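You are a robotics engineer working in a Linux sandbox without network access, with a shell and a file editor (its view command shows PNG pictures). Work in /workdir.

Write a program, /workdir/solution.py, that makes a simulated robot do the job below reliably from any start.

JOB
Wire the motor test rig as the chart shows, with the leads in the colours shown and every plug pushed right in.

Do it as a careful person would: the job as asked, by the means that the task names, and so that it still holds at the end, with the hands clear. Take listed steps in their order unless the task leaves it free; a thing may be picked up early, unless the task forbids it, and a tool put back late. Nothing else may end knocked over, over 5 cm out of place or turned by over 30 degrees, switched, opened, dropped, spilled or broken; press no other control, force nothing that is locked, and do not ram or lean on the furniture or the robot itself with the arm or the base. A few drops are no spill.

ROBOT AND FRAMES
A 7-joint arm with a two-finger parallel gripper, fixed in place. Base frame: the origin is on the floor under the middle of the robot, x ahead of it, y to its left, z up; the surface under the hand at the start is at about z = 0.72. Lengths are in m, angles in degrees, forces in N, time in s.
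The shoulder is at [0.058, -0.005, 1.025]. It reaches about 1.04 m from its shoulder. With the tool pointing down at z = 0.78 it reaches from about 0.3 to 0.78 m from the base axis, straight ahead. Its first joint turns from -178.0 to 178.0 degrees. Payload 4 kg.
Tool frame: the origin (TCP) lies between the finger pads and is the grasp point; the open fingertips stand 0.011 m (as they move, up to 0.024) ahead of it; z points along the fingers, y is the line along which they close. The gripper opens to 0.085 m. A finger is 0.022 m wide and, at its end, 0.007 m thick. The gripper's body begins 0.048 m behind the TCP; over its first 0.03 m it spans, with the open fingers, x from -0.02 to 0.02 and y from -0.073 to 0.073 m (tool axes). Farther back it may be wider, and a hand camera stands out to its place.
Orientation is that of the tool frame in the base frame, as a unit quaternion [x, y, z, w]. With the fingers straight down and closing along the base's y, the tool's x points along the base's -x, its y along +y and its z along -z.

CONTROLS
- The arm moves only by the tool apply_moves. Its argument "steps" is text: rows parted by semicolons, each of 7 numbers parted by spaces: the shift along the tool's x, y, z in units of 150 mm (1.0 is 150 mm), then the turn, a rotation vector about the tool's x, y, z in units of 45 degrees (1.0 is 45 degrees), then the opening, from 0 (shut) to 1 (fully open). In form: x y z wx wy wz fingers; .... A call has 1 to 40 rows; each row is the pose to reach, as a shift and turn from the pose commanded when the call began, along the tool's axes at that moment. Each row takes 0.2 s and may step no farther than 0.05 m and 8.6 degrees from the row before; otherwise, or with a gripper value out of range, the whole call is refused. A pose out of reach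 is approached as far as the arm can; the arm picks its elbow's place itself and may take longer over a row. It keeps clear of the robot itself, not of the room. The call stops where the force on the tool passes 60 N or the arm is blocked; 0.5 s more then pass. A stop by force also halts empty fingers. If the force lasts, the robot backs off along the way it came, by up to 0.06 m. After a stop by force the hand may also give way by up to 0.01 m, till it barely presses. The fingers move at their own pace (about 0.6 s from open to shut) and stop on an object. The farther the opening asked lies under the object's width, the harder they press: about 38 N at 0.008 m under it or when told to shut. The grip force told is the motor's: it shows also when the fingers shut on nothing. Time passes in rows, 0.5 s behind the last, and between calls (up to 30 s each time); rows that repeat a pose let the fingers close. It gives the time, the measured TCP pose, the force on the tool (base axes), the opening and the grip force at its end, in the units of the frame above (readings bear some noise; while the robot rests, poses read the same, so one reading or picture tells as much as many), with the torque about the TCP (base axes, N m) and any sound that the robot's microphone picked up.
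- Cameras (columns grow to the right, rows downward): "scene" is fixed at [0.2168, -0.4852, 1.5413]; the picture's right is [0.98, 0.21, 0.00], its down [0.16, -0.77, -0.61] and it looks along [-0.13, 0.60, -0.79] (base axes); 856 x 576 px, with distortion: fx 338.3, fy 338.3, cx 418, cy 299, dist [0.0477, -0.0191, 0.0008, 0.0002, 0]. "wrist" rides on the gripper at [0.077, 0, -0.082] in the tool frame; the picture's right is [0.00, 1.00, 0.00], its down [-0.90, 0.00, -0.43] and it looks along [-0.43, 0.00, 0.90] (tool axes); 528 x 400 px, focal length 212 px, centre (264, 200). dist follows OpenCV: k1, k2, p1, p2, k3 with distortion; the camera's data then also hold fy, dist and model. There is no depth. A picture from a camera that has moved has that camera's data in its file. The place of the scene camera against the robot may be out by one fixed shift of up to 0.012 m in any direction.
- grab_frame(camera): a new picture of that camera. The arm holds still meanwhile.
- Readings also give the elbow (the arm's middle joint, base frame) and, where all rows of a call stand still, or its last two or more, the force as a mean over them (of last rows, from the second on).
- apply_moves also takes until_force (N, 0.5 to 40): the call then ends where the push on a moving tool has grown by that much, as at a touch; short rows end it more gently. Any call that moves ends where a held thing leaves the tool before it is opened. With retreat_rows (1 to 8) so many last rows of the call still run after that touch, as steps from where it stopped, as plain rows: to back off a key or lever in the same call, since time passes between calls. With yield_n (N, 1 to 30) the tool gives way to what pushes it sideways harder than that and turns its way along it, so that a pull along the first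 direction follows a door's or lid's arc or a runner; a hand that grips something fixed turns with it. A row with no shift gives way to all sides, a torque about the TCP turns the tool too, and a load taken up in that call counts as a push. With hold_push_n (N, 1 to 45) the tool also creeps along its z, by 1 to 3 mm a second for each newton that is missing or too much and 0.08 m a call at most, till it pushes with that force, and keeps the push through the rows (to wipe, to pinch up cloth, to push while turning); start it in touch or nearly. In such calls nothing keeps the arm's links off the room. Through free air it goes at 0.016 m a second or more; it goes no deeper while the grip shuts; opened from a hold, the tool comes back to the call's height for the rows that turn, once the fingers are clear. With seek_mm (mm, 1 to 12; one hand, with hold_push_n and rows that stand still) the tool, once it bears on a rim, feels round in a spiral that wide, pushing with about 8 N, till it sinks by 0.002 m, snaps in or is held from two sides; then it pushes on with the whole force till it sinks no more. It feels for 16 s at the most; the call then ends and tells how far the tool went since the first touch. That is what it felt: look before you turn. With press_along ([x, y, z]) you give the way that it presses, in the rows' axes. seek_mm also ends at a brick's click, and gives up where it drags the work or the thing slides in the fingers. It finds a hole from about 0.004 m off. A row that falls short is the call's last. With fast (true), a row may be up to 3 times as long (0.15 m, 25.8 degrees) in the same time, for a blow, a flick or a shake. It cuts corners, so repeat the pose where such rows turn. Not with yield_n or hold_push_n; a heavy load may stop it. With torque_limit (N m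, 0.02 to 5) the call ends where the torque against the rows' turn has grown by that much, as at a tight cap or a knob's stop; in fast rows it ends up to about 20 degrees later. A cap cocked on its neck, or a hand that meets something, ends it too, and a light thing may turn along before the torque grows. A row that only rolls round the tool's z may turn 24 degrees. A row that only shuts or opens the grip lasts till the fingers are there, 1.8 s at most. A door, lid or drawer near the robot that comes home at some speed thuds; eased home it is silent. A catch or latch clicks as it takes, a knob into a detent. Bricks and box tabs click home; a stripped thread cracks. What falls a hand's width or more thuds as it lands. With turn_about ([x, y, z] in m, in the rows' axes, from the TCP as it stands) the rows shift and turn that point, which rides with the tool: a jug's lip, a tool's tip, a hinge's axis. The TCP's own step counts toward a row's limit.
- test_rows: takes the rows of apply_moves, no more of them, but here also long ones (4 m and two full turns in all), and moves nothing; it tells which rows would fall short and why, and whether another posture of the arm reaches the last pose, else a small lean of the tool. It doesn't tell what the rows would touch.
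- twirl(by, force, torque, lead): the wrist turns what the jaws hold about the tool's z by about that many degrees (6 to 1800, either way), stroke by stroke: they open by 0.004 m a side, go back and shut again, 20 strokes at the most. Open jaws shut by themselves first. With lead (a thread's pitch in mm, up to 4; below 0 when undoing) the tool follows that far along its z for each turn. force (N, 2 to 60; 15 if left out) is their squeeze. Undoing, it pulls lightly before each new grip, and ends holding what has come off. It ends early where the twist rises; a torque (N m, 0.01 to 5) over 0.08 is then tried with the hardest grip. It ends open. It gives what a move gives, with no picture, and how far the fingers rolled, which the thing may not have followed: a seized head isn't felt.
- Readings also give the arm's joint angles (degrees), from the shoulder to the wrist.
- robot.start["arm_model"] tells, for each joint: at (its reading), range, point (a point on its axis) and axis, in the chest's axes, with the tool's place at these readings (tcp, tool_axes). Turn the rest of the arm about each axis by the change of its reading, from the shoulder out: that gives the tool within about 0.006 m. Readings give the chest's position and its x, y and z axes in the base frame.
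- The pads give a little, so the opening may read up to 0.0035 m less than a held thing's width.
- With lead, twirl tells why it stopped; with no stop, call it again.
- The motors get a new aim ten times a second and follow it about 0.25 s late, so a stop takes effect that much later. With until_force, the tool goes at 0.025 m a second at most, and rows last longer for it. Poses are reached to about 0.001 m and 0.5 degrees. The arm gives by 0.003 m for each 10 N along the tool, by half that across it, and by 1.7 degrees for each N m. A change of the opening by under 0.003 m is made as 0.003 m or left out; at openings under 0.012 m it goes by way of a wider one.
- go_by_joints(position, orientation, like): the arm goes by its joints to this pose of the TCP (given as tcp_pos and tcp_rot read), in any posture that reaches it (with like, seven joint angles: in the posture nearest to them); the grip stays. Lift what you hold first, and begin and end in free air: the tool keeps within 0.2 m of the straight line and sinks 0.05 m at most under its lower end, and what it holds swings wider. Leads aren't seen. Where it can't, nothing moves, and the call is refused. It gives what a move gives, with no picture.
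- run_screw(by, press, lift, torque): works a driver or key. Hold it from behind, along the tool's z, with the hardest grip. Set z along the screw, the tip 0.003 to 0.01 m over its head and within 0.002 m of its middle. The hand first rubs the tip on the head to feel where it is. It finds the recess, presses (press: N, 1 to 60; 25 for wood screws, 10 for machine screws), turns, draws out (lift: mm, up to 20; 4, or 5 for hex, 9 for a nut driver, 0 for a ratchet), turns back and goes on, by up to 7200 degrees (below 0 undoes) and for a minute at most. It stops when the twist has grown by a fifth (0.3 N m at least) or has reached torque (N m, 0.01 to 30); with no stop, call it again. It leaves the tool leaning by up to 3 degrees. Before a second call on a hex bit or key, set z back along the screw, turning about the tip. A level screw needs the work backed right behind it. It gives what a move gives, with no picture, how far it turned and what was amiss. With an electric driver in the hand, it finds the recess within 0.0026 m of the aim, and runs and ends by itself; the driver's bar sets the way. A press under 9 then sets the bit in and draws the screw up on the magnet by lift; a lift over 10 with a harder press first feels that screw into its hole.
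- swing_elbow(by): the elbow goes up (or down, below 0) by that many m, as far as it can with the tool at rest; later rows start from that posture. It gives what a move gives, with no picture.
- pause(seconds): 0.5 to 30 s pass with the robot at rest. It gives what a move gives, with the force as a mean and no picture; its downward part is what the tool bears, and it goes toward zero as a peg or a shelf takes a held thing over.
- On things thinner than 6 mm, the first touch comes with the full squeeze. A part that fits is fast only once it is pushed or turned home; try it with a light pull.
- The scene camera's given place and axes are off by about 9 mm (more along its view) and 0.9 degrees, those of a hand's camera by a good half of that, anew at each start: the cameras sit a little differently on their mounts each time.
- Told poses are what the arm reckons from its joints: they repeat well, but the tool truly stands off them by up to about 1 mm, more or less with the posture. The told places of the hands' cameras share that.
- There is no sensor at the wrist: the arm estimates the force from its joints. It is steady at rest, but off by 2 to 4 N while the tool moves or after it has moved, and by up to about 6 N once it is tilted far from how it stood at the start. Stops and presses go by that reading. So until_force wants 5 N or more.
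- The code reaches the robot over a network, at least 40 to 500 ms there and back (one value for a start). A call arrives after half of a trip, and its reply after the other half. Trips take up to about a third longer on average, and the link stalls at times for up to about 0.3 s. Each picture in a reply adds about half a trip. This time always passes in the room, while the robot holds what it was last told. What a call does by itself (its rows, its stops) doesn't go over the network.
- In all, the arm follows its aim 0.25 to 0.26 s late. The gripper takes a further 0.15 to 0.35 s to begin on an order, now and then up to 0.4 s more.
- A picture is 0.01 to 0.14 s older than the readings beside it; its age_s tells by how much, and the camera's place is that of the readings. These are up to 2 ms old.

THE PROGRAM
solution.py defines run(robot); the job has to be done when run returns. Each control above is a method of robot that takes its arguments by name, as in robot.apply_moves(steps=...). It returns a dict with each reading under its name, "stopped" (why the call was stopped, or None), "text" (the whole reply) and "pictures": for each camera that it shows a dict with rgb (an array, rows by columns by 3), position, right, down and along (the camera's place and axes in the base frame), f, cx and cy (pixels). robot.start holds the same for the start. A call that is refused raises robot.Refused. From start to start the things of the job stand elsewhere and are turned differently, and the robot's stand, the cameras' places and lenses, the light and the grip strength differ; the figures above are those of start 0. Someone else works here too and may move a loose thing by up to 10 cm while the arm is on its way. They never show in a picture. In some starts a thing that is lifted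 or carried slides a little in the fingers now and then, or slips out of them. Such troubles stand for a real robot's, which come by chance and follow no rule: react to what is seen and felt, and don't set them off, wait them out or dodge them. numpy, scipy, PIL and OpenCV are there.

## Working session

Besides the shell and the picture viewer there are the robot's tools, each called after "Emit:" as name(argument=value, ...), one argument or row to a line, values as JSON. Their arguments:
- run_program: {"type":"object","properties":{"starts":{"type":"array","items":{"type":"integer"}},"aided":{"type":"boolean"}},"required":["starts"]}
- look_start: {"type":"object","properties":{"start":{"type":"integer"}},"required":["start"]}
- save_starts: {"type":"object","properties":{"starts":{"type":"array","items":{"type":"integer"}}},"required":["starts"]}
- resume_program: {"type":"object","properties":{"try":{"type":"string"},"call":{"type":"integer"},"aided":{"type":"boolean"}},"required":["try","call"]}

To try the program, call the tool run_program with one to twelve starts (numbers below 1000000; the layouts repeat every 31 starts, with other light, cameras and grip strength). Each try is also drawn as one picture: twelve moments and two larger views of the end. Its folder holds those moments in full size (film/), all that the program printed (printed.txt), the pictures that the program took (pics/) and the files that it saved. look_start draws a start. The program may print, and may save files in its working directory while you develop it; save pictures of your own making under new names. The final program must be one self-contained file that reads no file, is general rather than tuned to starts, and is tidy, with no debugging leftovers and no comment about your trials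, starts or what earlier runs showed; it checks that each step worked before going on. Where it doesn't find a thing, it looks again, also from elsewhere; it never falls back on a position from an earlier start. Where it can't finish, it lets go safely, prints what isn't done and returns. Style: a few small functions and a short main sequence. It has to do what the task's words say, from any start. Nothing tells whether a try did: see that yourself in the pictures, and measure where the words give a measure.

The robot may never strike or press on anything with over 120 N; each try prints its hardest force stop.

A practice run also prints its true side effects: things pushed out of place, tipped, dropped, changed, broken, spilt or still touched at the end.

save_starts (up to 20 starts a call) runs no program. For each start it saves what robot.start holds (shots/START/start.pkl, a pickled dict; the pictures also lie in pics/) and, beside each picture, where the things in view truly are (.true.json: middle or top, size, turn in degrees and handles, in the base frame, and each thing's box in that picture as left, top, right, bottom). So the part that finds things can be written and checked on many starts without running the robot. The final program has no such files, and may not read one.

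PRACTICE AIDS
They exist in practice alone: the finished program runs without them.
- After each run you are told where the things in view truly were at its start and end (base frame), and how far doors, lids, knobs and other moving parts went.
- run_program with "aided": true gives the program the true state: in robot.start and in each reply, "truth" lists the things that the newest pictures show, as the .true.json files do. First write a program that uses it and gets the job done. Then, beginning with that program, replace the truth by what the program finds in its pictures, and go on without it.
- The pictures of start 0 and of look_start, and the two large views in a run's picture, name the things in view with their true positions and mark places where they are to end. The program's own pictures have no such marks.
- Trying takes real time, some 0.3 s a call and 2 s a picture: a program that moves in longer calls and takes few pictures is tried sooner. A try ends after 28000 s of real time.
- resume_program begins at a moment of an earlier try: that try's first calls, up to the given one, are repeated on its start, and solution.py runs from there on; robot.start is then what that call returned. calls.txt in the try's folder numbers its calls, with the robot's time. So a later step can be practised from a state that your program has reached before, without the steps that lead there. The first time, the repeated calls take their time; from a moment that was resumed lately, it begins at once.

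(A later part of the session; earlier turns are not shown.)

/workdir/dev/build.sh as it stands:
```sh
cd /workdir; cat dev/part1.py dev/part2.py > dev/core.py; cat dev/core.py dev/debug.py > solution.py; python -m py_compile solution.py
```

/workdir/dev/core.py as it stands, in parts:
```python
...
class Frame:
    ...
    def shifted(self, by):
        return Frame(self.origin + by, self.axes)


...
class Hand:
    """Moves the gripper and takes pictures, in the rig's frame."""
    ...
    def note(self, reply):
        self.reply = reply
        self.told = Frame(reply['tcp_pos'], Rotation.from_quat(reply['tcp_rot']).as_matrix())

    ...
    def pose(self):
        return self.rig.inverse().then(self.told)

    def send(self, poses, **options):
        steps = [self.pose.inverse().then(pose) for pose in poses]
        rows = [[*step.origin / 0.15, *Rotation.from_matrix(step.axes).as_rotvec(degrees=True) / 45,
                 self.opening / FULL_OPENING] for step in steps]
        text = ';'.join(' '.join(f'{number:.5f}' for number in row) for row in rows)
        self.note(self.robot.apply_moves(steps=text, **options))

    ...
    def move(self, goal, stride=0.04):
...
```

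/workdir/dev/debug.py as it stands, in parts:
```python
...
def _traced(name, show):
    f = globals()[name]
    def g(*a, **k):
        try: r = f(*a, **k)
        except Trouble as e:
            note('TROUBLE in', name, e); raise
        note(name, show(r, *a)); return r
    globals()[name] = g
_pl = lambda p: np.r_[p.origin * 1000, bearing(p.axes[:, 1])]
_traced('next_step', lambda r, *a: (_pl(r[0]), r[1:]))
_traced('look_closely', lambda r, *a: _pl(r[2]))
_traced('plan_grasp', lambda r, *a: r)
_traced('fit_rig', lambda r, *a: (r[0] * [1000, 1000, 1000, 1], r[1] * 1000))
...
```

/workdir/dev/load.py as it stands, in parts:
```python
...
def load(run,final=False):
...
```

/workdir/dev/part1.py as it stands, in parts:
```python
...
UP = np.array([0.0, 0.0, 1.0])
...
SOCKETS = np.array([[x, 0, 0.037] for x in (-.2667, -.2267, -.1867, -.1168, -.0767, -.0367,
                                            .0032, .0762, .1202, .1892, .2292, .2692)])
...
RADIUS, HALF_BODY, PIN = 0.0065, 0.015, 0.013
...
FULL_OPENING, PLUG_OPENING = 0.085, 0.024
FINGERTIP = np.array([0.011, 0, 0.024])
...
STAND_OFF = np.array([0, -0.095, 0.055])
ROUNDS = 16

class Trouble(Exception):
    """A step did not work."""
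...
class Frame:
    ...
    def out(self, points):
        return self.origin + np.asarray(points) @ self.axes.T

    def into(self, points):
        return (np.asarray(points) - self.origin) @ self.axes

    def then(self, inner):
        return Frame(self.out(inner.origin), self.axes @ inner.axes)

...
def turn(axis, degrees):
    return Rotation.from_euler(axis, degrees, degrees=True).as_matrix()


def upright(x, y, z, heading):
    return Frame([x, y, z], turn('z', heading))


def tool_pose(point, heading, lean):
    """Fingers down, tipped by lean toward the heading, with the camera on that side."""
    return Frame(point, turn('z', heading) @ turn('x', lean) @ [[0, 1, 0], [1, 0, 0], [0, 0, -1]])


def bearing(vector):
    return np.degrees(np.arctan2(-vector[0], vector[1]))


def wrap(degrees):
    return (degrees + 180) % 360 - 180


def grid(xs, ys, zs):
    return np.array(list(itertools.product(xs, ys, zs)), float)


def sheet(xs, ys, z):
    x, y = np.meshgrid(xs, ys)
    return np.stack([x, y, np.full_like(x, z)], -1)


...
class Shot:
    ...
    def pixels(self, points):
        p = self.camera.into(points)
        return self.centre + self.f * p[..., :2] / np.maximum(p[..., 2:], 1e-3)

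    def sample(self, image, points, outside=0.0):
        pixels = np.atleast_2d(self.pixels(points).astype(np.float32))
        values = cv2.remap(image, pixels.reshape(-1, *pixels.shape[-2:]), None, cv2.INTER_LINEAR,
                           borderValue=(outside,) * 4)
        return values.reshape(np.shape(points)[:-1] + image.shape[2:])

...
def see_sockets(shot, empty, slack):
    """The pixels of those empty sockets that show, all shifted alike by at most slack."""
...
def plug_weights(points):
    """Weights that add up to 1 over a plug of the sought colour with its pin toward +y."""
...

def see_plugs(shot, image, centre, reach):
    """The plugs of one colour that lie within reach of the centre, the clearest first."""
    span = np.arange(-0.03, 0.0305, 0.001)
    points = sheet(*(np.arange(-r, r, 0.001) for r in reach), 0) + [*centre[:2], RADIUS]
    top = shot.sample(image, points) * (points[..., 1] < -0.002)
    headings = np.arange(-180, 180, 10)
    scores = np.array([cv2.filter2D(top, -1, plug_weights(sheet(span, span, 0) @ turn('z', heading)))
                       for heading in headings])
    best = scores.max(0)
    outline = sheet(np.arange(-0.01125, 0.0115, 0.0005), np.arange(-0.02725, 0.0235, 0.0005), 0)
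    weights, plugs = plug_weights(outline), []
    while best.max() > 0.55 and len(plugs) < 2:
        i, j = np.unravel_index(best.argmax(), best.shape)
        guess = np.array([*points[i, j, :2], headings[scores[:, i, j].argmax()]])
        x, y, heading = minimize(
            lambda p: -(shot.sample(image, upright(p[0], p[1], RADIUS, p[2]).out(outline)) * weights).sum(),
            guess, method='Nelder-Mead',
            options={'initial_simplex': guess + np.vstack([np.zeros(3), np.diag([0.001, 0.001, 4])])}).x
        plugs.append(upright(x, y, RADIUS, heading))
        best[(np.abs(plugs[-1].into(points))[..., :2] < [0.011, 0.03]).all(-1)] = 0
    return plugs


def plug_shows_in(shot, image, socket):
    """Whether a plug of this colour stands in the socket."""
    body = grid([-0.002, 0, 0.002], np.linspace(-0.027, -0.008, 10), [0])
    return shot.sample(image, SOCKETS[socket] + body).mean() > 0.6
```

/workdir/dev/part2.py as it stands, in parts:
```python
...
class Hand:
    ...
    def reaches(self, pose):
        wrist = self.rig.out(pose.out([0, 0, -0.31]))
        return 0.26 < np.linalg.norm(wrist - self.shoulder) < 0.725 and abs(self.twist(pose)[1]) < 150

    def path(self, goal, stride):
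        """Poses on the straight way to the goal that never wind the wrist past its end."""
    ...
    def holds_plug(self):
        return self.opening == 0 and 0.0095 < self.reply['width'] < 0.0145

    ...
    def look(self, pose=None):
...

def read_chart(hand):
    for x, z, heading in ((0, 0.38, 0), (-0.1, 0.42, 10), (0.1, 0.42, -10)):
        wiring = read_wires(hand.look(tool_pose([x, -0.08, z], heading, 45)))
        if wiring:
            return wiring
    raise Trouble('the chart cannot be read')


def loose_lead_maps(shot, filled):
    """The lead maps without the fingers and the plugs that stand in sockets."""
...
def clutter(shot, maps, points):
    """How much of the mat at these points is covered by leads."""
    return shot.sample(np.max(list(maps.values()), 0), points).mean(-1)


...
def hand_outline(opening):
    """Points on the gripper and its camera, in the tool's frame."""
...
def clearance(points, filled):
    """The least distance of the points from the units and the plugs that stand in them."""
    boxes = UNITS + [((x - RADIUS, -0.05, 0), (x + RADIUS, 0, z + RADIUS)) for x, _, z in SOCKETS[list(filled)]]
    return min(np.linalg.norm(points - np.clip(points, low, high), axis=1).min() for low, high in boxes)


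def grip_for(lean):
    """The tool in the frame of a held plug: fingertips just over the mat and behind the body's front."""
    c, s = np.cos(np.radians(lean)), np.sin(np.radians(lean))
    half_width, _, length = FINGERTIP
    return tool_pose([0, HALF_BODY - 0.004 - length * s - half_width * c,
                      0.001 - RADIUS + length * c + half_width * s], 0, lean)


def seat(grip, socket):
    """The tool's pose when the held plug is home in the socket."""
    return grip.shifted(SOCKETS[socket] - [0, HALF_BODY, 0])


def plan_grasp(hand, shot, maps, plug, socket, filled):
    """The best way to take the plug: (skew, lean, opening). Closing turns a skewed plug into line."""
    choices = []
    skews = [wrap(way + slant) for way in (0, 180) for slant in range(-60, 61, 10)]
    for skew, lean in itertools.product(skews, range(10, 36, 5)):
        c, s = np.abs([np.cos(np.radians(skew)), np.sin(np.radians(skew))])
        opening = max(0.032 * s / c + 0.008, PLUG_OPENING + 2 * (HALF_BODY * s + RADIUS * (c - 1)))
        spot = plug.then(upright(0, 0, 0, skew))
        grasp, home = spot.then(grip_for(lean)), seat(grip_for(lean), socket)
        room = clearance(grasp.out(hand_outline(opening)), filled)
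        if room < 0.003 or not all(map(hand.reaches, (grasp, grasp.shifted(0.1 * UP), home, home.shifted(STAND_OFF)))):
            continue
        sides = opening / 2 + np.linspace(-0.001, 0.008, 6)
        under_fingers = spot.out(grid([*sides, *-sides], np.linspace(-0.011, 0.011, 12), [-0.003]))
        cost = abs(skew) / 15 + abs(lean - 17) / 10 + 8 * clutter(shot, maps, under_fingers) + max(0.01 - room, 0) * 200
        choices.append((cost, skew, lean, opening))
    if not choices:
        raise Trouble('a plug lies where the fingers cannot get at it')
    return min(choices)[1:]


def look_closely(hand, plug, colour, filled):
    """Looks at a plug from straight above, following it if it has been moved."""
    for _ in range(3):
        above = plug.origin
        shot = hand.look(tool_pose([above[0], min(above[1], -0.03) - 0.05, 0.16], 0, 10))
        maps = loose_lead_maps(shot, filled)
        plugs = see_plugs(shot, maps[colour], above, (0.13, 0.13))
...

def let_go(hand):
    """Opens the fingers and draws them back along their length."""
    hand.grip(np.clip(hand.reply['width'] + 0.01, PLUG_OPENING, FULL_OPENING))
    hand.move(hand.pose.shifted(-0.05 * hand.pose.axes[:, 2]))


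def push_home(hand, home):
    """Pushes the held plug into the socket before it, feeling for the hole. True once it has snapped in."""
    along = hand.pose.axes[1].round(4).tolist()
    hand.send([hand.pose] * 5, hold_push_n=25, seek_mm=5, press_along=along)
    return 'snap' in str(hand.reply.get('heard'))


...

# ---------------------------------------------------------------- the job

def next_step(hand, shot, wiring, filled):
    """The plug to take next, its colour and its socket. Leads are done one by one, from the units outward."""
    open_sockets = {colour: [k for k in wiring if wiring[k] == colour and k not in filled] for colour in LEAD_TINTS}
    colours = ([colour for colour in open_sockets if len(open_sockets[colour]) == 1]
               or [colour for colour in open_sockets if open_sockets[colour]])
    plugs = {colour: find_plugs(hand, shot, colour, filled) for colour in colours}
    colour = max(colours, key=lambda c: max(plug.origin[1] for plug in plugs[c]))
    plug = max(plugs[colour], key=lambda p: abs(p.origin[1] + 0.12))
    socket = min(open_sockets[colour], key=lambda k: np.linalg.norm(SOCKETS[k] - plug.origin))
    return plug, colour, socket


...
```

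View /workdir/v/a.png

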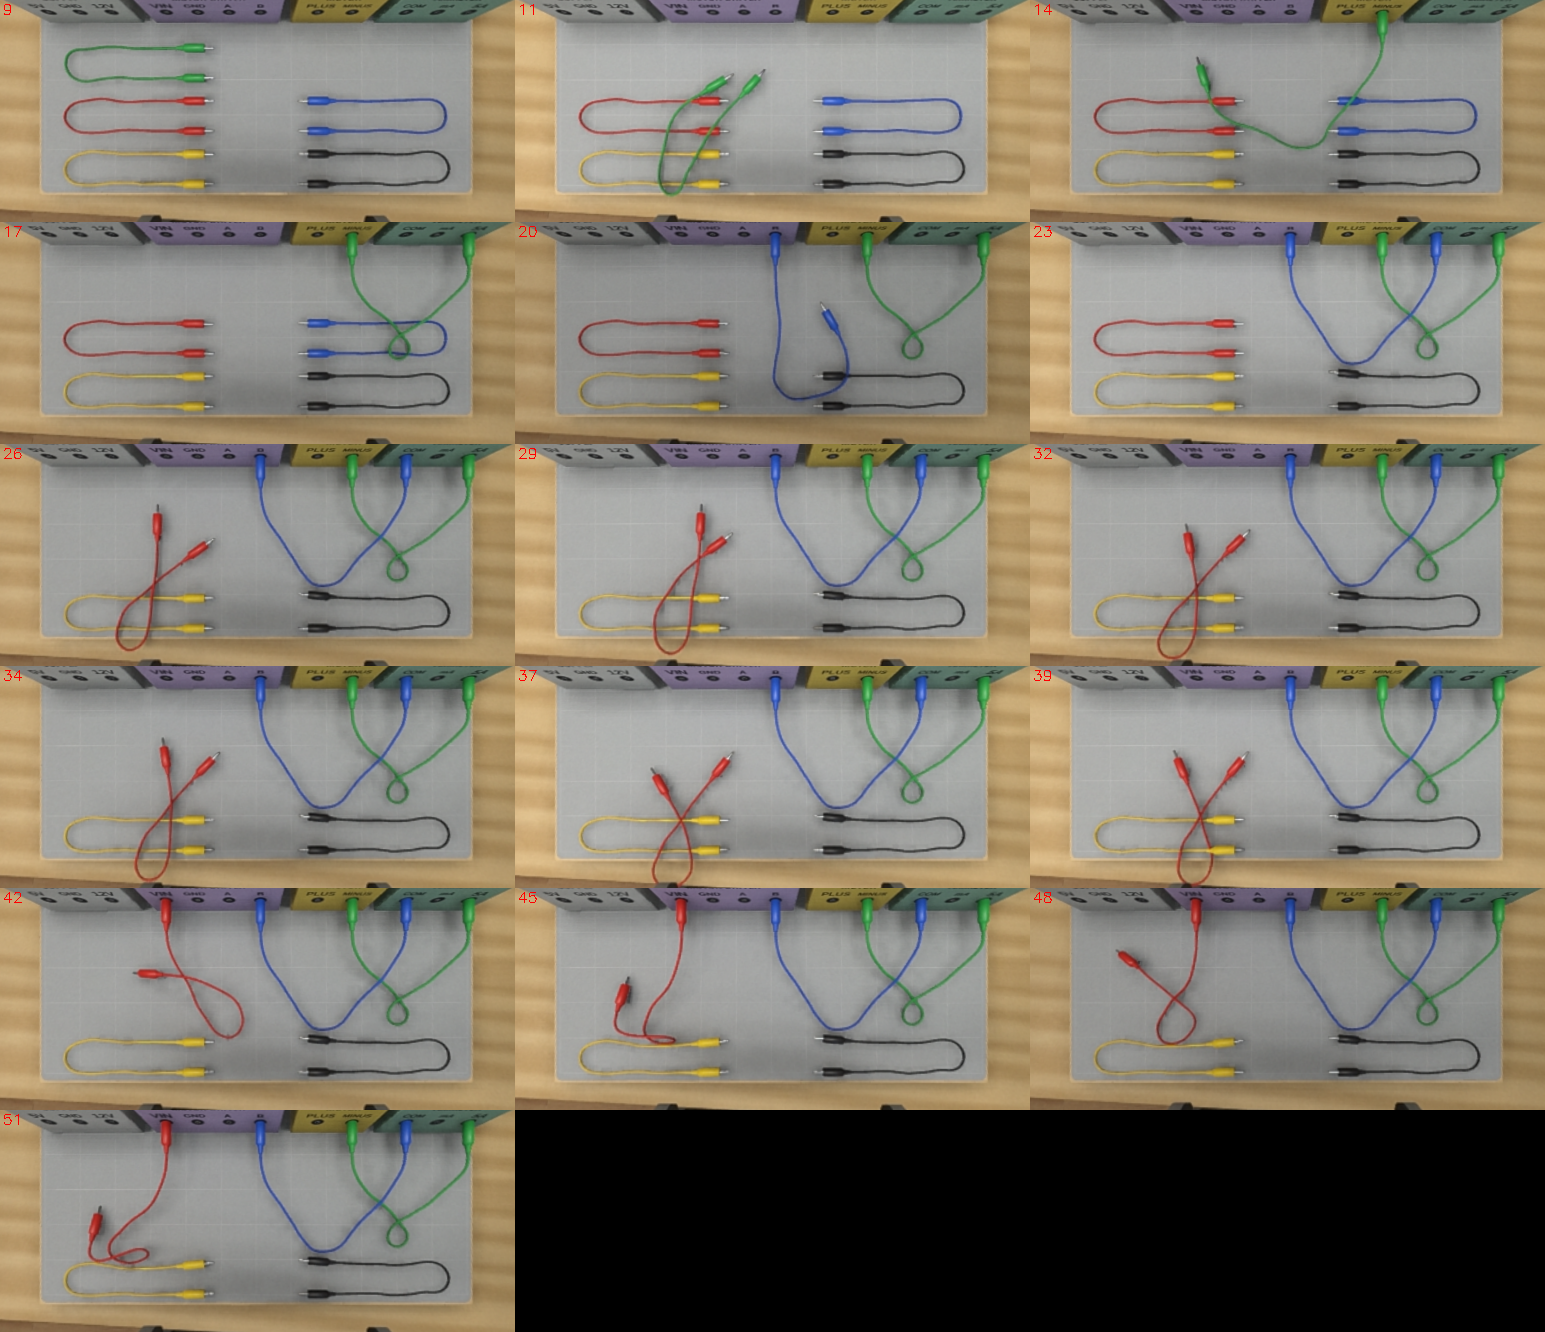

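View /workdir/v/b.png

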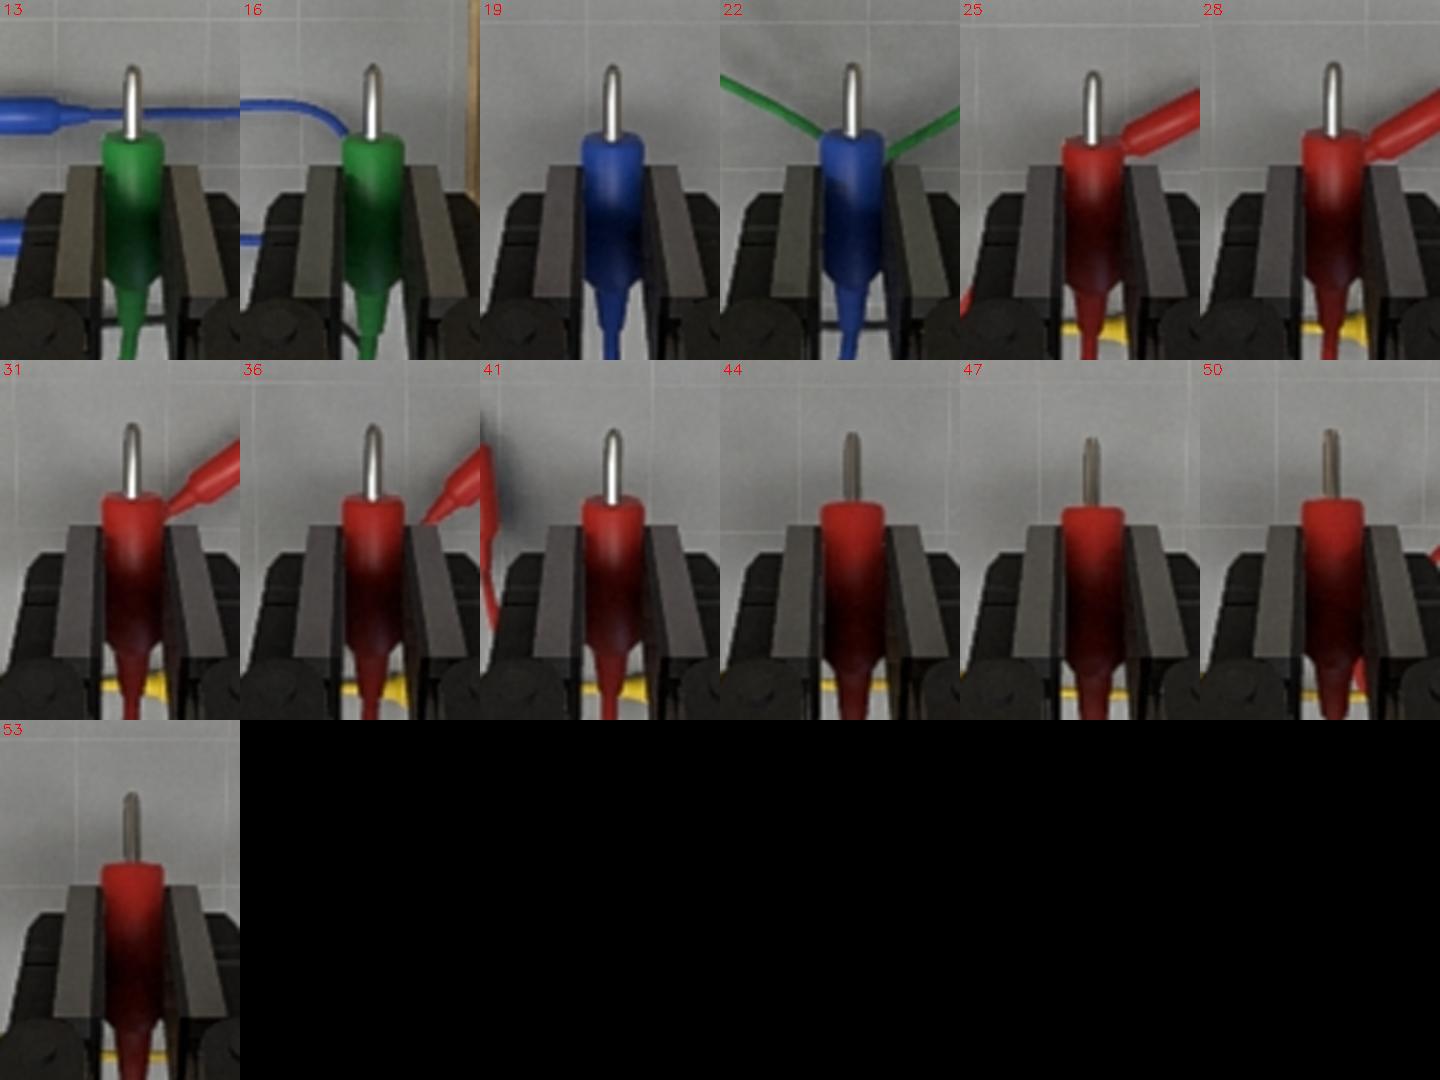

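```bash
cd /workdir; cat > dev/exp.py <<'E'
import sys,pickle,numpy as np
run,body=sys.argv[1],open(sys.argv[2]).read()
l=pickle.load(open(f'/workdir/runs/{run}/looks.pkl','rb'))[-1]
pre=f'''
def start_hand(robot):
    robot.start.setdefault('arm_model', {{'point': [0,[.058,-.005,0]]}})
    robot.start.setdefault('chest position', [0,0,1.025])
    hand = Hand(robot); hand.rig = Frame({l['rig'][0].tolist()}, {l['rig'][1].tolist()}); hand.mount_error = np.array({l['mount'].tolist()})
    return hand
'''
open('/workdir/solution.py','w').write(open('/workdir/dev/core.py').read()+pre+body+open('/workdir/dev/debug.py').read())
E
cat > dev/x1.py <<'E'
def nudge(hand, d, n=1, **k):
    v = hand.pose.axes.T @ np.array(d) / .15
    hand.note(hand.robot.apply_moves(steps=';'.join('%.5f %.5f %.5f 0 0 0 %.4f' % (*(v*(i+1)/n), hand.opening/.085) for i in range(n)), **k))
def run(robot):
    hand = start_hand(robot); hand.opening = 0
    ready = hand.pose
    for dz in (0, .001):
        hand.move(ready.shifted([0,0,dz]))
        nudge(hand, [0,.004,0])
        for i in range(16):
            nudge(hand, [0,.0013,0])
            if hand.reply.get('heard') or hand.reply['stopped'] or (hand.reply['wrist_force'] @ hand.rig.axes)[1] < -38: break
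        nudge(hand, [0,.001,0])
        note('back')
        nudge(hand, [0,-.025,0], 10)
    hand.move(ready)
    hand.send([hand.pose]*10, hold_push_n=25, press_along=hand.pose.axes[1].round(4).tolist())
    note(hand.reply['text'])
    hand.send([hand.pose]*5, hold_push_n=35, press_along=hand.pose.axes[1].round(4).tolist())
    nudge(hand, [0,-.025,0], 10)
    hand.move(ready)
    tip = hand.pose.axes.T @ [0,.034,-.021]
    hand.send([hand.pose]*5, hold_push_n=25, seek_mm=5, turn_about=tip.round(4).tolist(), press_along=hand.pose.axes[1].round(4).tolist())
    note(hand.reply['text'])
E
python dev/exp.py 009_start0 dev/x1.py; sed -n 185,192p runs/009_start0/log.txt | cut -c1-100;  sed -n 148,153p runs/009_start0/calls.txt
```

```text
  #145 pause t219.2 [-116.6 -114.9  113. ] h-0.2 l15.3 F [-0.6 -0.4 -1.1] w12.1 q [19, 36, -24, 102,
  #146 pic 25
sockets 3 {0: [-0.2, 0.1], 1: [-0.1, 0.1], 2: [-0.1, 0.1], 3: [-0.2, 0.1], 4: [-0.2, -0.0], 5: [-0.2
  #147 apply t220.5 [-116.9  -44.4   88.1] h0.3 l14.6 F [-1.2 -1.7 -0.6] w12.1 q [24, 45, -22, 88, 2
  #148 apply t221.7 [-117.2  -39.1   57.7] h-0.2 l15.1 F [-0.3 -0.3 -0.1] w12.1 q [25, 48, -20, 89, 
  #149 pause t222.8 [-117.2  -39.1   58.4] h-0.2 l15.1 F [-0.3 -0.3 -0.2] w12.1 q [25, 48, -20, 89, 
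  #150 apply t223.6 [-116.5  -38.    58.3] h0.4 l14.9 F [-0.4 -0.5 -1.5] w12.1 q [26, 48, -20, 89, 2
  #151 apply t229.1 [-116.9  -21.3   59.1] h0.1 l9.4 F [-0.7 -3.  -0.7] w12.1 q [27, 52, -21, 78, 21
148 221.7 s apply_moves
149 222.8 s pause
150 223.6 s apply_moves
151 229.1 s apply_moves
152 230.4 s apply_moves
153 232.3 s apply_moves
```

Emit:
resume_program(
  try="009_start0",
  call=150,
)

```text
start 0: the program ran to its end; ended at 272 s after 47 calls; force stops 0; side effects: wr red lead a is still touched; picture: runs/010_start0/film.png
truly, at the start (base frame, m): red test lead middle [0.407, 0.361, 0.742]; red plug middle [0.479, 0.269, 0.746], turned 48.0 degrees; red plug middle [0.507, 0.3, 0.746], turned 48.0 degrees; black test lead middle [0.648, 0.047, 0.742]; black plug middle [0.549, 0.108, 0.746], turned 48.0 degrees; black plug middle [0.577, 0.139, 0.746], turned 48.0 degrees; yellow test lead middle [0.358, 0.305, 0.742]; yellow plug middle [0.43, 0.213, 0.746], turned 48.0 degrees; yellow plug middle [0.458, 0.245, 0.746], turned 48.0 degrees; green test lead middle [0.457, 0.416, 0.742]; green plug middle [0.528, 0.324, 0.746], turned 48.0 degrees; green plug middle [0.556, 0.355, 0.746], turned 48.0 degrees; blue test lead middle [0.697, 0.102, 0.742]; blue plug middle [0.598, 0.163, 0.746], turned 48.0 degrees; blue plug middle [0.626, 0.194, 0.746], turned 48.0 degrees; test rig board middle [0.587, 0.27, 0.787], turned -42.0 degrees
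truly, at the end (base frame, m): red test lead middle [0.442, 0.348, 0.751]; red plug middle [0.55, 0.401, 0.776], turned 135.0 degrees; red plug middle [0.508, 0.297, 0.746], turned 34.0 degrees; black test lead middle [0.648, 0.046, 0.742]; black plug middle [0.549, 0.108, 0.746], turned 48.0 degrees; black plug middle [0.58, 0.142, 0.746], turned 43.0 degrees; yellow test lead middle [0.357, 0.304, 0.742]; yellow plug middle [0.43, 0.214, 0.746], turned 48.0 degrees; yellow plug middle [0.458, 0.245, 0.746], turned 51.0 degrees; green test lead middle [0.719, 0.123, 0.761]; green plug middle [0.838, 0.144, 0.776], turned -42.0 degrees; green plug middle [0.727, 0.243, 0.776], turned -41.0 degrees; blue test lead middle [0.639, 0.183, 0.759]; blue plug middle [0.639, 0.32, 0.776], turned -41.0 degrees; blue plug middle [0.778, 0.197, 0.776], turned -41.0 degrees; test rig board middle [0.587, 0.27, 0.787], turned -42.0 degrees
```

```bash
cd /workdir; cat runs/010_start0/log.txt | sed 's/ q \[[^]]*\]//' | cut -c1-200
```

```text
  #1 apply t224.3 [-116.3  -38.3   58.3] h0.4 l14.8 F [-0.3 -0.5 -1.4] w12.1   
  #2 apply t225.1 [-117.   -34.4   58.3] h0.4 l14.8 F [-0.1 -1.8 -0.1] w12.1   
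  #3 apply t225.9 [-117.2  -33.3   58.2] h0.4 l14.8 F [-0.5 -1.7 -0.1] w12.1   
  #4 apply t226.7 [-117.   -31.4   58. ] h0.3 l14.7 F [-1.8 -2.7  0.9] w12.1   
  #5 apply t227.4 [-117.1  -30.9   58.2] h0.4 l14.8 F [-1.3 -2.2 -0.4] w12.1   
  #6 apply t228.2 [-117.   -30.3   58.1] h0.4 l14.7 F [-0.8 -3.8  0.1] w12.1   
  #7 apply t229.0 [-117.   -29.7   58.2] h0.4 l14.6 F [-1.  -5.7  0.5] w12.1   
  #8 apply t229.8 [-117.   -28.7   58.2] h0.4 l14.5 F [-1.3 -7.7  1.3] w12.1   
  #9 apply t230.5 [-117.   -28.4   58.2] h0.4 l14.4 F [-1.1 -8.4  1.5] w12.1   
  #10 apply t231.3 [-116.9  -26.5   58.2] h0.4 l14.5 F [-1.1 -7.4  1.6] w12.1   
  #11 apply t232.1 [-116.9  -26.    58.2] h0.4 l14.4 F [-1.7 -8.   1.5] w12.1   
  #12 apply t232.9 [-116.8  -25.4   58.4] h0.4 l14.2 F [ -2.  -10.4   2.5] w12.1   
  #13 apply t233.6 [-116.8  -25.3   58.5] h0.4 l14.2 F [ -2.  -10.9   2.2] w12.1   
  #14 apply t234.4 [-116.8  -24.8   58.5] h0.4 l14.2 F [ -1.8 -12.7   3.3] w12.1   
  #15 apply t235.2 [-116.9  -24.3   58.6] h0.4 l14.0 F [ -2.5 -14.9   4.1] w12.1   
  #16 apply t235.9 [-116.9  -23.9   58.6] h0.4 l13.8 F [ -2.3 -16.5   5.1] w12.1   
  #17 apply t236.7 [-116.9  -23.4   58.8] h0.4 l13.7 F [ -2.1 -19.4   6.3] w12.1   
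  #18 apply t237.5 [-116.9  -23.2   58.8] h0.4 l13.7 F [ -2.1 -19.9   6.1] w12.1   
  #19 apply t238.2 [-116.8  -22.7   58.9] h0.4 l13.6 F [ -2.8 -21.7   6.2] w12.1   
back
  #20 apply t240.8 [-117.   -36.9   59.1] h0.4 l14.9 F [-0.8  0.  -0.7] w12.1   
  #21 apply t241.6 [-116.   -38.1   58.6] h0.1 l14.6 F [-1.7 -0.7 -1.6] w12.1   
  #22 apply t242.4 [-116.4  -34.1   58.4] h0.2 l14.7 F [-1.5 -2.1 -2.1] w12.1   
  #23 apply t243.1 [-116.2  -32.2   59. ] h0.2 l14.8 F [-0.1 -2.4 -2.2] w12.1   
  #24 apply t243.9 [-116.   -31.8   58.5] h0.2 l14.7 F [-0.1 -3.5 -2. ] w12.1   
  #25 apply t244.7 [-116.6  -30.6   58.1] h0.2 l14.7 F [-0.4 -3.3 -1.1] w12.1   
  #26 apply t245.5 [-116.6  -30.5   58.3] h0.2 l14.5 F [-0.8 -3.9 -2.6] w12.1   
  #27 apply t246.3 [-116.7  -29.6   58.4] h0.2 l14.4 F [-1.  -6.  -1.7] w12.1   
  #28 apply t247.0 [-116.7  -29.2   58.4] h0.3 l14.3 F [-1.5 -7.1 -1.3] w12.1   
  #29 apply t247.8 [-116.7  -28.3   58.5] h0.2 l14.3 F [-1.1 -9.1  0.8] w12.1   
  #30 apply t248.6 [-116.4  -26.9   58.5] h0.3 l14.2 F [-1.8 -7.7 -1.2] w12.1   
  #31 apply t249.3 [-116.7  -25.6   58.5] h0.3 l14.2 F [-1.7 -9.  -0.3] w12.1   
  #32 apply t250.1 [-116.7  -25.3   58.5] h0.3 l14.1 F [ -2.1 -10.4   0.4] w12.1   
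  #33 apply t250.9 [-116.6  -24.9   58.6] h0.3 l14.0 F [ -1.8 -12.9   1.1] w12.1   
  #34 apply t251.7 [-116.7  -24.4   58.5] h0.3 l13.8 F [ -1.8 -15.3   2.2] w12.1   
  #35 apply t252.4 [-116.6  -24.3   58.5] h0.3 l13.8 F [ -1.8 -15.8   2.3] w12.1   
  #36 apply t253.2 [-116.7  -23.8   58.6] h0.2 l13.7 F [ -2.1 -18.1   2.8] w12.1   
  #37 apply t254.0 [-116.4  -23.2   58.8] h0.3 l13.6 F [ -3.2 -19.7   3.6] w12.1   
  #38 apply t254.8 [-116.4  -22.5   58.9] h0.3 l13.5 F [ -3.1 -22.    4.2] w12.1   
  #39 apply t255.5 [-116.7  -22.4   58.8] h0.3 l13.5 F [ -3.3 -23.1   4.9] w12.1   
back
  #40 apply t258.3 [-115.8  -36.9   58.7] h0.2 l14.8 F [-1.5  0.6 -1.1] w12.1   
  #41 apply t259.0 [-116.6  -37.5   59. ] h0.4 l14.9 F [-0.3 -1.2 -0.7] w12.1   
  #42 apply t261.6 [-117.1  -18.7   58.6] h0.4 l13.5 F [ -1.4 -23.1   7.2] w12.1 {'hold_push_n': 25} snap 
time: 261.6
tcp_pos: [0.5422, 0.392, 0.7978]
tcp_rot: [0.905, 0.408, 0.109, -0.044]
wrist_force: [-16.5, -16.3, 7.2]
mean force: [-11.93, -10.45, 4.16]
wrist_torque: [-0.2, -0.11, -0.07]
width: 0.0121
gripper_force: 37.7
joint angles: [27.0, 50.3, -19.9, 82.3, 22.3, 37.5, -6.1]
elbow: [0.35, 0.1408, 1.295]
joints allow a turn about the tool's z of: [230.0, -210.0]
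chest position: [-0.0004, -0.0002, 1.0247]
chest axes: [[1.0, 0.0, 0.0005], [0.0, 1.0, 0.0005], [-0.0005, -0.0005, 1.0]]
heard: snap
  #43 apply t263.2 [-117.1  -17.1   57.6] h0.3 l11.7 F [ -3.7 -29.3   9.5] w12.1 {'hold_push_n': 35}  
  #44 apply t265.8 [-117.1  -18.4   56.8] h0.4 l14.7 F [-0.8  5.9 -3.1] w12.1   
  #45 apply t266.7 [-116.   -42.1   58.9] h0.3 l15.0 F [-0.1  0.3 -0.6] w12.1  pop 
  #46 apply t267.5 [-116.7  -38.    57.4] h0.3 l14.2 F [-0.6  0.  -0.4] w12.1   
  #47 apply t271.8 [-116.9  -17.7   58.5] h0.2 l12.4 F [-0.4 -1.8 -1. ] w12.1 {'hold_push_n': 25, 'seek_mm': 5} snap stopped in row 5: it sank and bears again, or is held from two sides; the commanded
time: 271.8
tcp_pos: [0.543, 0.3926, 0.7977]
tcp_rot: [0.907, 0.407, 0.1, -0.042]
wrist_force: [-1.5, -1.1, -1.0]
mean force: [-7.76, -7.73, 0.93]
wrist_torque: [-0.12, -0.26, -0.04]
width: 0.0121
gripper_force: 37.6
joint angles: [27.2, 50.8, -19.9, 80.8, 21.4, 39.5, -5.4]
elbow: [0.3511, 0.143, 1.2919]
joints allow a turn about the tool's z of: [220.0, -210.0]
the tool went since the first touch: [0.0066, 0.0076, 0.0007]
chest position: [0.0001, -0.0, 1.0248]
chest axes: [[1.0, 0.0, 0.0], [0.0, 1.0, 0.0], [0.0, 0.0, 1.0]]
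heard: snap
stopped in row 5: it sank and bears again, or is held from two sides; the commanded pose is now the measured one
```

```bash
cd /workdir; python - <<'E'
s=open('dev/part1.py').read()
a=s.index("def see_plugs");b=s.index("def plug_shows_in")
s=s[:a]+'''PLUG_SHEET = sheet(np.arange(-0.01125, 0.0115, 0.0005), np.arange(-0.02725, 0.0235, 0.0005), 0)
PLUG_WEIGHTS = plug_weights(PLUG_SHEET)


def see_plugs(shot, image, centre, reach):
    """The plugs of one colour that lie within reach (x, y) of the centre, the clearest first."""
    span = np.arange(-0.03, 0.0305, 0.001)
    points = sheet(*(np.arange(-r, r, 0.001) for r in reach), 0) + [*centre[:2], RADIUS]
    top = shot.sample(image, points) * (points[..., 1] < -0.002)
    headings = np.arange(-180, 180, 10)
    scores = np.array([cv2.filter2D(top, -1, plug_weights(sheet(span, span, 0) @ turn('z', heading)))
                       for heading in headings])
    best, plugs = scores.max(0), []
    while best.max() > 0.5 and len(plugs) < 2:
        i, j = np.unravel_index(best.argmax(), best.shape)
        plugs.append(upright(*points[i, j], headings[scores[:, i, j].argmax()]))
        best[(np.abs(plugs[-1].into(points))[..., :2] < [0.011, 0.03]).all(-1)] = 0
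    return plugs


def plug_match(shot, image, plug):
    """How well the picture shows a plug at this pose: 1 at best."""
    across = np.cross(plug.axes[:, 1], shot.camera.origin - plug.origin)
    points = PLUG_SHEET[..., :2] @ [across / np.linalg.norm(across), plug.axes[:, 1]]
    return (shot.sample(image, plug.origin + points) * PLUG_WEIGHTS).sum()


def fit_plug(views, rough):
    """A plug's (x, y, z, heading, pitch) from two views, or None if they do not agree on it."""
    def mismatch(values):
        return -np.mean([plug_match(shot, image, pitched(*values)) for shot, image in views])

    ray = views[0][0].camera.origin - rough.origin
    guess = np.array(min(([*(rough.origin + rise * ray / ray[2]), bearing(rough.axes[:, 1]), pitch]
                          for rise in np.arange(-0.022, 0.04, 0.002) for pitch in range(-30, 21, 10)), key=mismatch))
    for size in (2, 1):
        simplex = guess + size * np.vstack([np.zeros(5), np.diag([0.001, 0.001, 0.001, 3, 3])])
        guess = minimize(mismatch, guess, method='Nelder-Mead',
                         options={'initial_simplex': simplex, 'maxfev': 300}).x
    note('fit_plug', guess * [1000, 1000, 1000, 1, 1], [round(float(plug_match(s, i, pitched(*guess))), 2) for s, i in views])
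    if mismatch(guess) > -0.5:
        return None
    if abs(guess[2] - RADIUS) < 0.0015 and abs(guess[4]) < 4:
        guess[[2, 4]] = RADIUS, 0
    return guess


'''+s[b:]
s=s.replace('''def tool_pose(''','''def pitched(x, y, z, heading, pitch):
    return Frame([x, y, z], turn('z', heading) @ turn('x', pitch))


def tool_pose(''')
s=s.replace("ROUNDS = 16","PUSHES = (25, 35, 45)\nROUNDS = 18")
open('dev/part1.py','w').write(s)

s=open('dev/part2.py').read()
a=s.index("def grip_for");b=s.index("def let_go")
s=s[:a]+'''def grip_for(lean):
    """The tool in the frame of a held plug: the fingertips just above its underside and behind its front."""
    c, s = np.cos(np.radians(lean)), np.sin(np.radians(lean))
    half_width, _, length = FINGERTIP
    return tool_pose([0, HALF_BODY - 0.0055 - length * s - half_width * c,
                      0.001 - RADIUS + length * c + half_width * s], 0, lean)


def seat(grip, socket):
    """The tool's pose when the held plug is home in the socket."""
    return grip.shifted(SOCKETS[socket] - [0, HALF_BODY, 0])


def plan_grasp(hand, shot, maps, plug, socket, filled):
    """The best way to take a plug: its frame once the closing fingers have turned it, the grip and the opening."""
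    x, y, z, heading, pitch = plug
    floor = min(z - RADIUS, 0) if z < 0 else 0
    choices = []
    for skew, lean in itertools.product([wrap(way + slant) for way in (0, 180) for slant in range(-60, 61, 10)],
                                        range(10, 36, 5)):
        c, s = np.cos(np.radians(skew)), abs(np.sin(np.radians(skew)))
        opening = max(0.032 * s / abs(c) + 0.008, PLUG_OPENING + 2 * (HALF_BODY * s + RADIUS * (abs(c) - 1)))
        spot, grip = pitched(x, y, z, heading + skew, pitch * c), grip_for(lean)
        lowest = spot.then(grip).out(FINGERTIP * [[1, 1, 1], [-1, 1, 1]])[:, 2].min()
        grip = grip.shifted(-UP * min(lowest - floor - 0.001, 0.004))
        grasp, home = spot.then(grip), seat(grip, socket)
        room = clearance(grasp.out(hand_outline(opening)), filled)
        poses = grasp, grasp.shifted(0.11 * UP), home.shifted([0, 0.035, 0]), home.shifted(STAND_OFF)
        if room > 0.003 and all(map(hand.reaches, poses)):
            sides = opening / 2 + np.linspace(-0.001, 0.008, 6)
            under_fingers = spot.out(grid([*sides, *-sides], np.linspace(-0.011, 0.011, 12), [-0.003]))
            cost = (abs(skew) / 15 + abs(lean - 17) / 10 + 8 * clutter(shot, maps, under_fingers)
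                    + 200 * max(0.01 - room, 0))
            choices.append((cost, spot, grip, opening))
    if not choices:
        raise Trouble('a plug lies where the fingers cannot get at it')
    return min(choices, key=lambda choice: choice[0])[1:]


def look_closely(hand, plug, colour, filled):
    """Measures a plug from above and from its side, following it if it has been moved."""
    for _ in range(3):
        was = plug.origin
        shot = hand.look(tool_pose([was[0], min(was[1], -0.03) - 0.05, 0.16], 0, 10))
        maps = loose_lead_maps(shot, filled)
        plugs = see_plugs(shot, maps[colour], was, (0.13, 0.13))
        if not plugs:
            break
        plug = min(plugs, key=lambda p: np.linalg.norm(p.origin - was))
        if np.linalg.norm(plug.origin - was) > 0.025:
            continue
        heading = bearing(plug.axes[:, 1])
        side = np.copysign(0.12, plug.into([0, -0.15, 0])[0])
        beside = hand.look(upright(*plug.out([side, 0, 0]), heading + 180 * (abs(heading) > 110))
                           .then(tool_pose([0, -0.05, 0.155], 0, 10)))
        found = fit_plug([(shot, maps[colour]), (beside, loose_lead_maps(beside, filled)[colour])], plug)
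        if found is not None:
            return shot, maps, found
    raise Trouble(f'the {colour} plug is no longer where it was')


def take(hand, plug, colour, socket, filled):
    """Picks a plug up and gives the tool in its frame. One that is held amiss is laid down handier: None."""
    shot, maps, plug = look_closely(hand, plug, colour, filled)
    spot, grip, hand.opening = plan_grasp(hand, shot, maps, plug, socket, filled)
    grasp, skew = spot.then(grip), wrap(bearing(spot.axes[:, 1]) - plug[3])
    hand.move(grasp.shifted(0.11 * UP))
    hand.move(grasp.shifted(0.018 * UP))
    hand.send(hand.path(grasp, 0.005), until_force=12)
    hand.grip(0)
    grip.origin[1:] = spot.into(hand.pose.origin)[1:]
    if hand.reply['width'] < 0.002:
        raise Trouble(f'the fingers did not close on the {colour} plug')
    if abs(skew) > 90 or not hand.holds_plug():
        lay_down(hand, grip, np.clip(wrap(plug[3]), -90, 90) + skew, shot, filled)
        return None
    hand.rise(0.1)
    return grip


def lay_down(hand, grip, heading, shot, filled):
    """Lays the held plug on a clear part of the mat nearby."""
    spots = grid(np.linspace(-0.24, 0.24, 25), np.linspace(-0.18, -0.08, 11), [RADIUS])
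    around = grid(np.linspace(-0.025, 0.025, 17), np.linspace(-0.025, 0.03, 19), [0])
    cost = 2 * clutter(shot, loose_lead_maps(shot, filled), spots[:, None] + around)
    cost += np.linalg.norm(spots - hand.pose.origin, axis=1)
    pose = upright(*spots[cost.argmin()], heading).then(grip)
    hand.rise(0.08)
    hand.move(pose.shifted(0.06 * UP))
    hand.move(pose.shifted(0.015 * UP))
    hand.send(hand.path(pose, 0.005), until_force=8)
    let_go(hand)


'''+s[b:]
a=s.index("def push_home");b=s.index("# ---------------------------------------------------------------- the job")
s=s[:a]+'''def push_home(hand, grip, socket):
    """Feels for the hole and pushes the held plug in, harder if it has entered. True once it has snapped in."""
    tip = grip.into([0, HALF_BODY + PIN, 0]).round(4).tolist()
    for force in PUSHES:
        hand.send([hand.pose] * 5, hold_push_n=force, seek_mm=6 if force == PUSHES[0] else 1, turn_about=tip,
                  press_along=hand.pose.axes[1].round(4).tolist())
        note('pushed', socket, force, hand.reply.get('heard'), (hand.pose.out(tip) - SOCKETS[socket]) * 1000, Rotation.from_matrix(grip.axes.T @ hand.pose.axes).as_rotvec(degrees=True))
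        if 'snap' in str(hand.reply.get('heard')):
            return True
        if not hand.holds_plug() or hand.pose.out(tip)[1] < 0.003:
            break
    return False


def plug_in(hand, grip, socket, filled):
    """Carries the held plug to the socket and pushes it home. False if it does not go in."""
    home = seat(grip, socket)
    shot = hand.look(home.shifted(STAND_OFF))
    if not hand.holds_plug():
        raise Trouble('a plug slipped in the fingers')
    follow_rig(hand, shot, filled)
    ready = home.shifted([0, -PIN - 0.006, 0])
    hand.move(ready.shifted([0, -0.005, 0.03]))
    hand.move(ready, 0.015)
    if push_home(hand, grip, socket):
        let_go(hand)
        return True
    hand.move(ready.shifted([0, -0.01, 0]), 0.01)
    hand.move(home.shifted(STAND_OFF))
    return False


'''+s[b:]
s=s.replace('''def read_chart(hand):''','''def follow_rig(hand, shot, filled):
    """Corrects the rig's place by the sockets in one picture, since pushes may shift it."""
    seen = see_sockets(shot, [k for k in range(len(SOCKETS)) if k not in filled], 0.008)
    if not seen:
        raise Trouble('the sockets are not where they were')

    def misfit(v):
        errors = shot.pixels(upright(v[0], v[1], 0, v[2]).out(SOCKETS[list(seen)])) - list(seen.values())
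        return np.append(errors, v * [100, 100, 1])

    x, y, heading = least_squares(misfit, np.zeros(3), loss='soft_l1', f_scale=0.5, x_scale=[1, 1, 200]).x
    note('sockets', list(seen), np.array([x * 1000, y * 1000, heading * 10]))
    hand.rig = hand.rig.then(upright(x, y, 0, heading))


def read_chart(hand):''')
s=s.replace('''    plug = max(plugs[colour], key=lambda p: abs(p.origin[1] + 0.12))
    socket = min(open_sockets[colour], key=lambda k: np.linalg.norm(SOCKETS[k] - plug.origin))
    return plug, colour, socket
''','''    sockets, plugs = sorted(open_sockets[colour]), plugs[colour][:len(open_sockets[colour])]
    plug, *others = sorted(plugs, key=lambda p: -abs(p.origin[1] + 0.12))
    is_right_end = any(plug.into(other.origin)[0] < 0 for other in others)
    return plug, colour, sockets[is_right_end]
''')
s=s.replace("0.26 < np.linalg.norm(wrist - self.shoulder) < 0.725","0.26 < np.linalg.norm(wrist - self.shoulder) < 0.73")
open('dev/part2.py','w').write(s)
s=open('dev/debug.py').read()
s=s.replace("_traced('look_closely', lambda r, *a: _pl(r[2]))\n","")
s=s.replace("_traced('plan_grasp', lambda r, *a: r)","_traced('plan_grasp', lambda r, *a: ('skew %.0f lean %.0f open %.0f' % (wrap(bearing(r[0].axes[:, 1]) - a[3][3]), np.degrees(np.arcsin(r[1].axes[2, 0])), r[2] * 1000)))")
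open('dev/debug.py','w').write(s)
E
sh dev/build.sh
```

```text
(no output)
```

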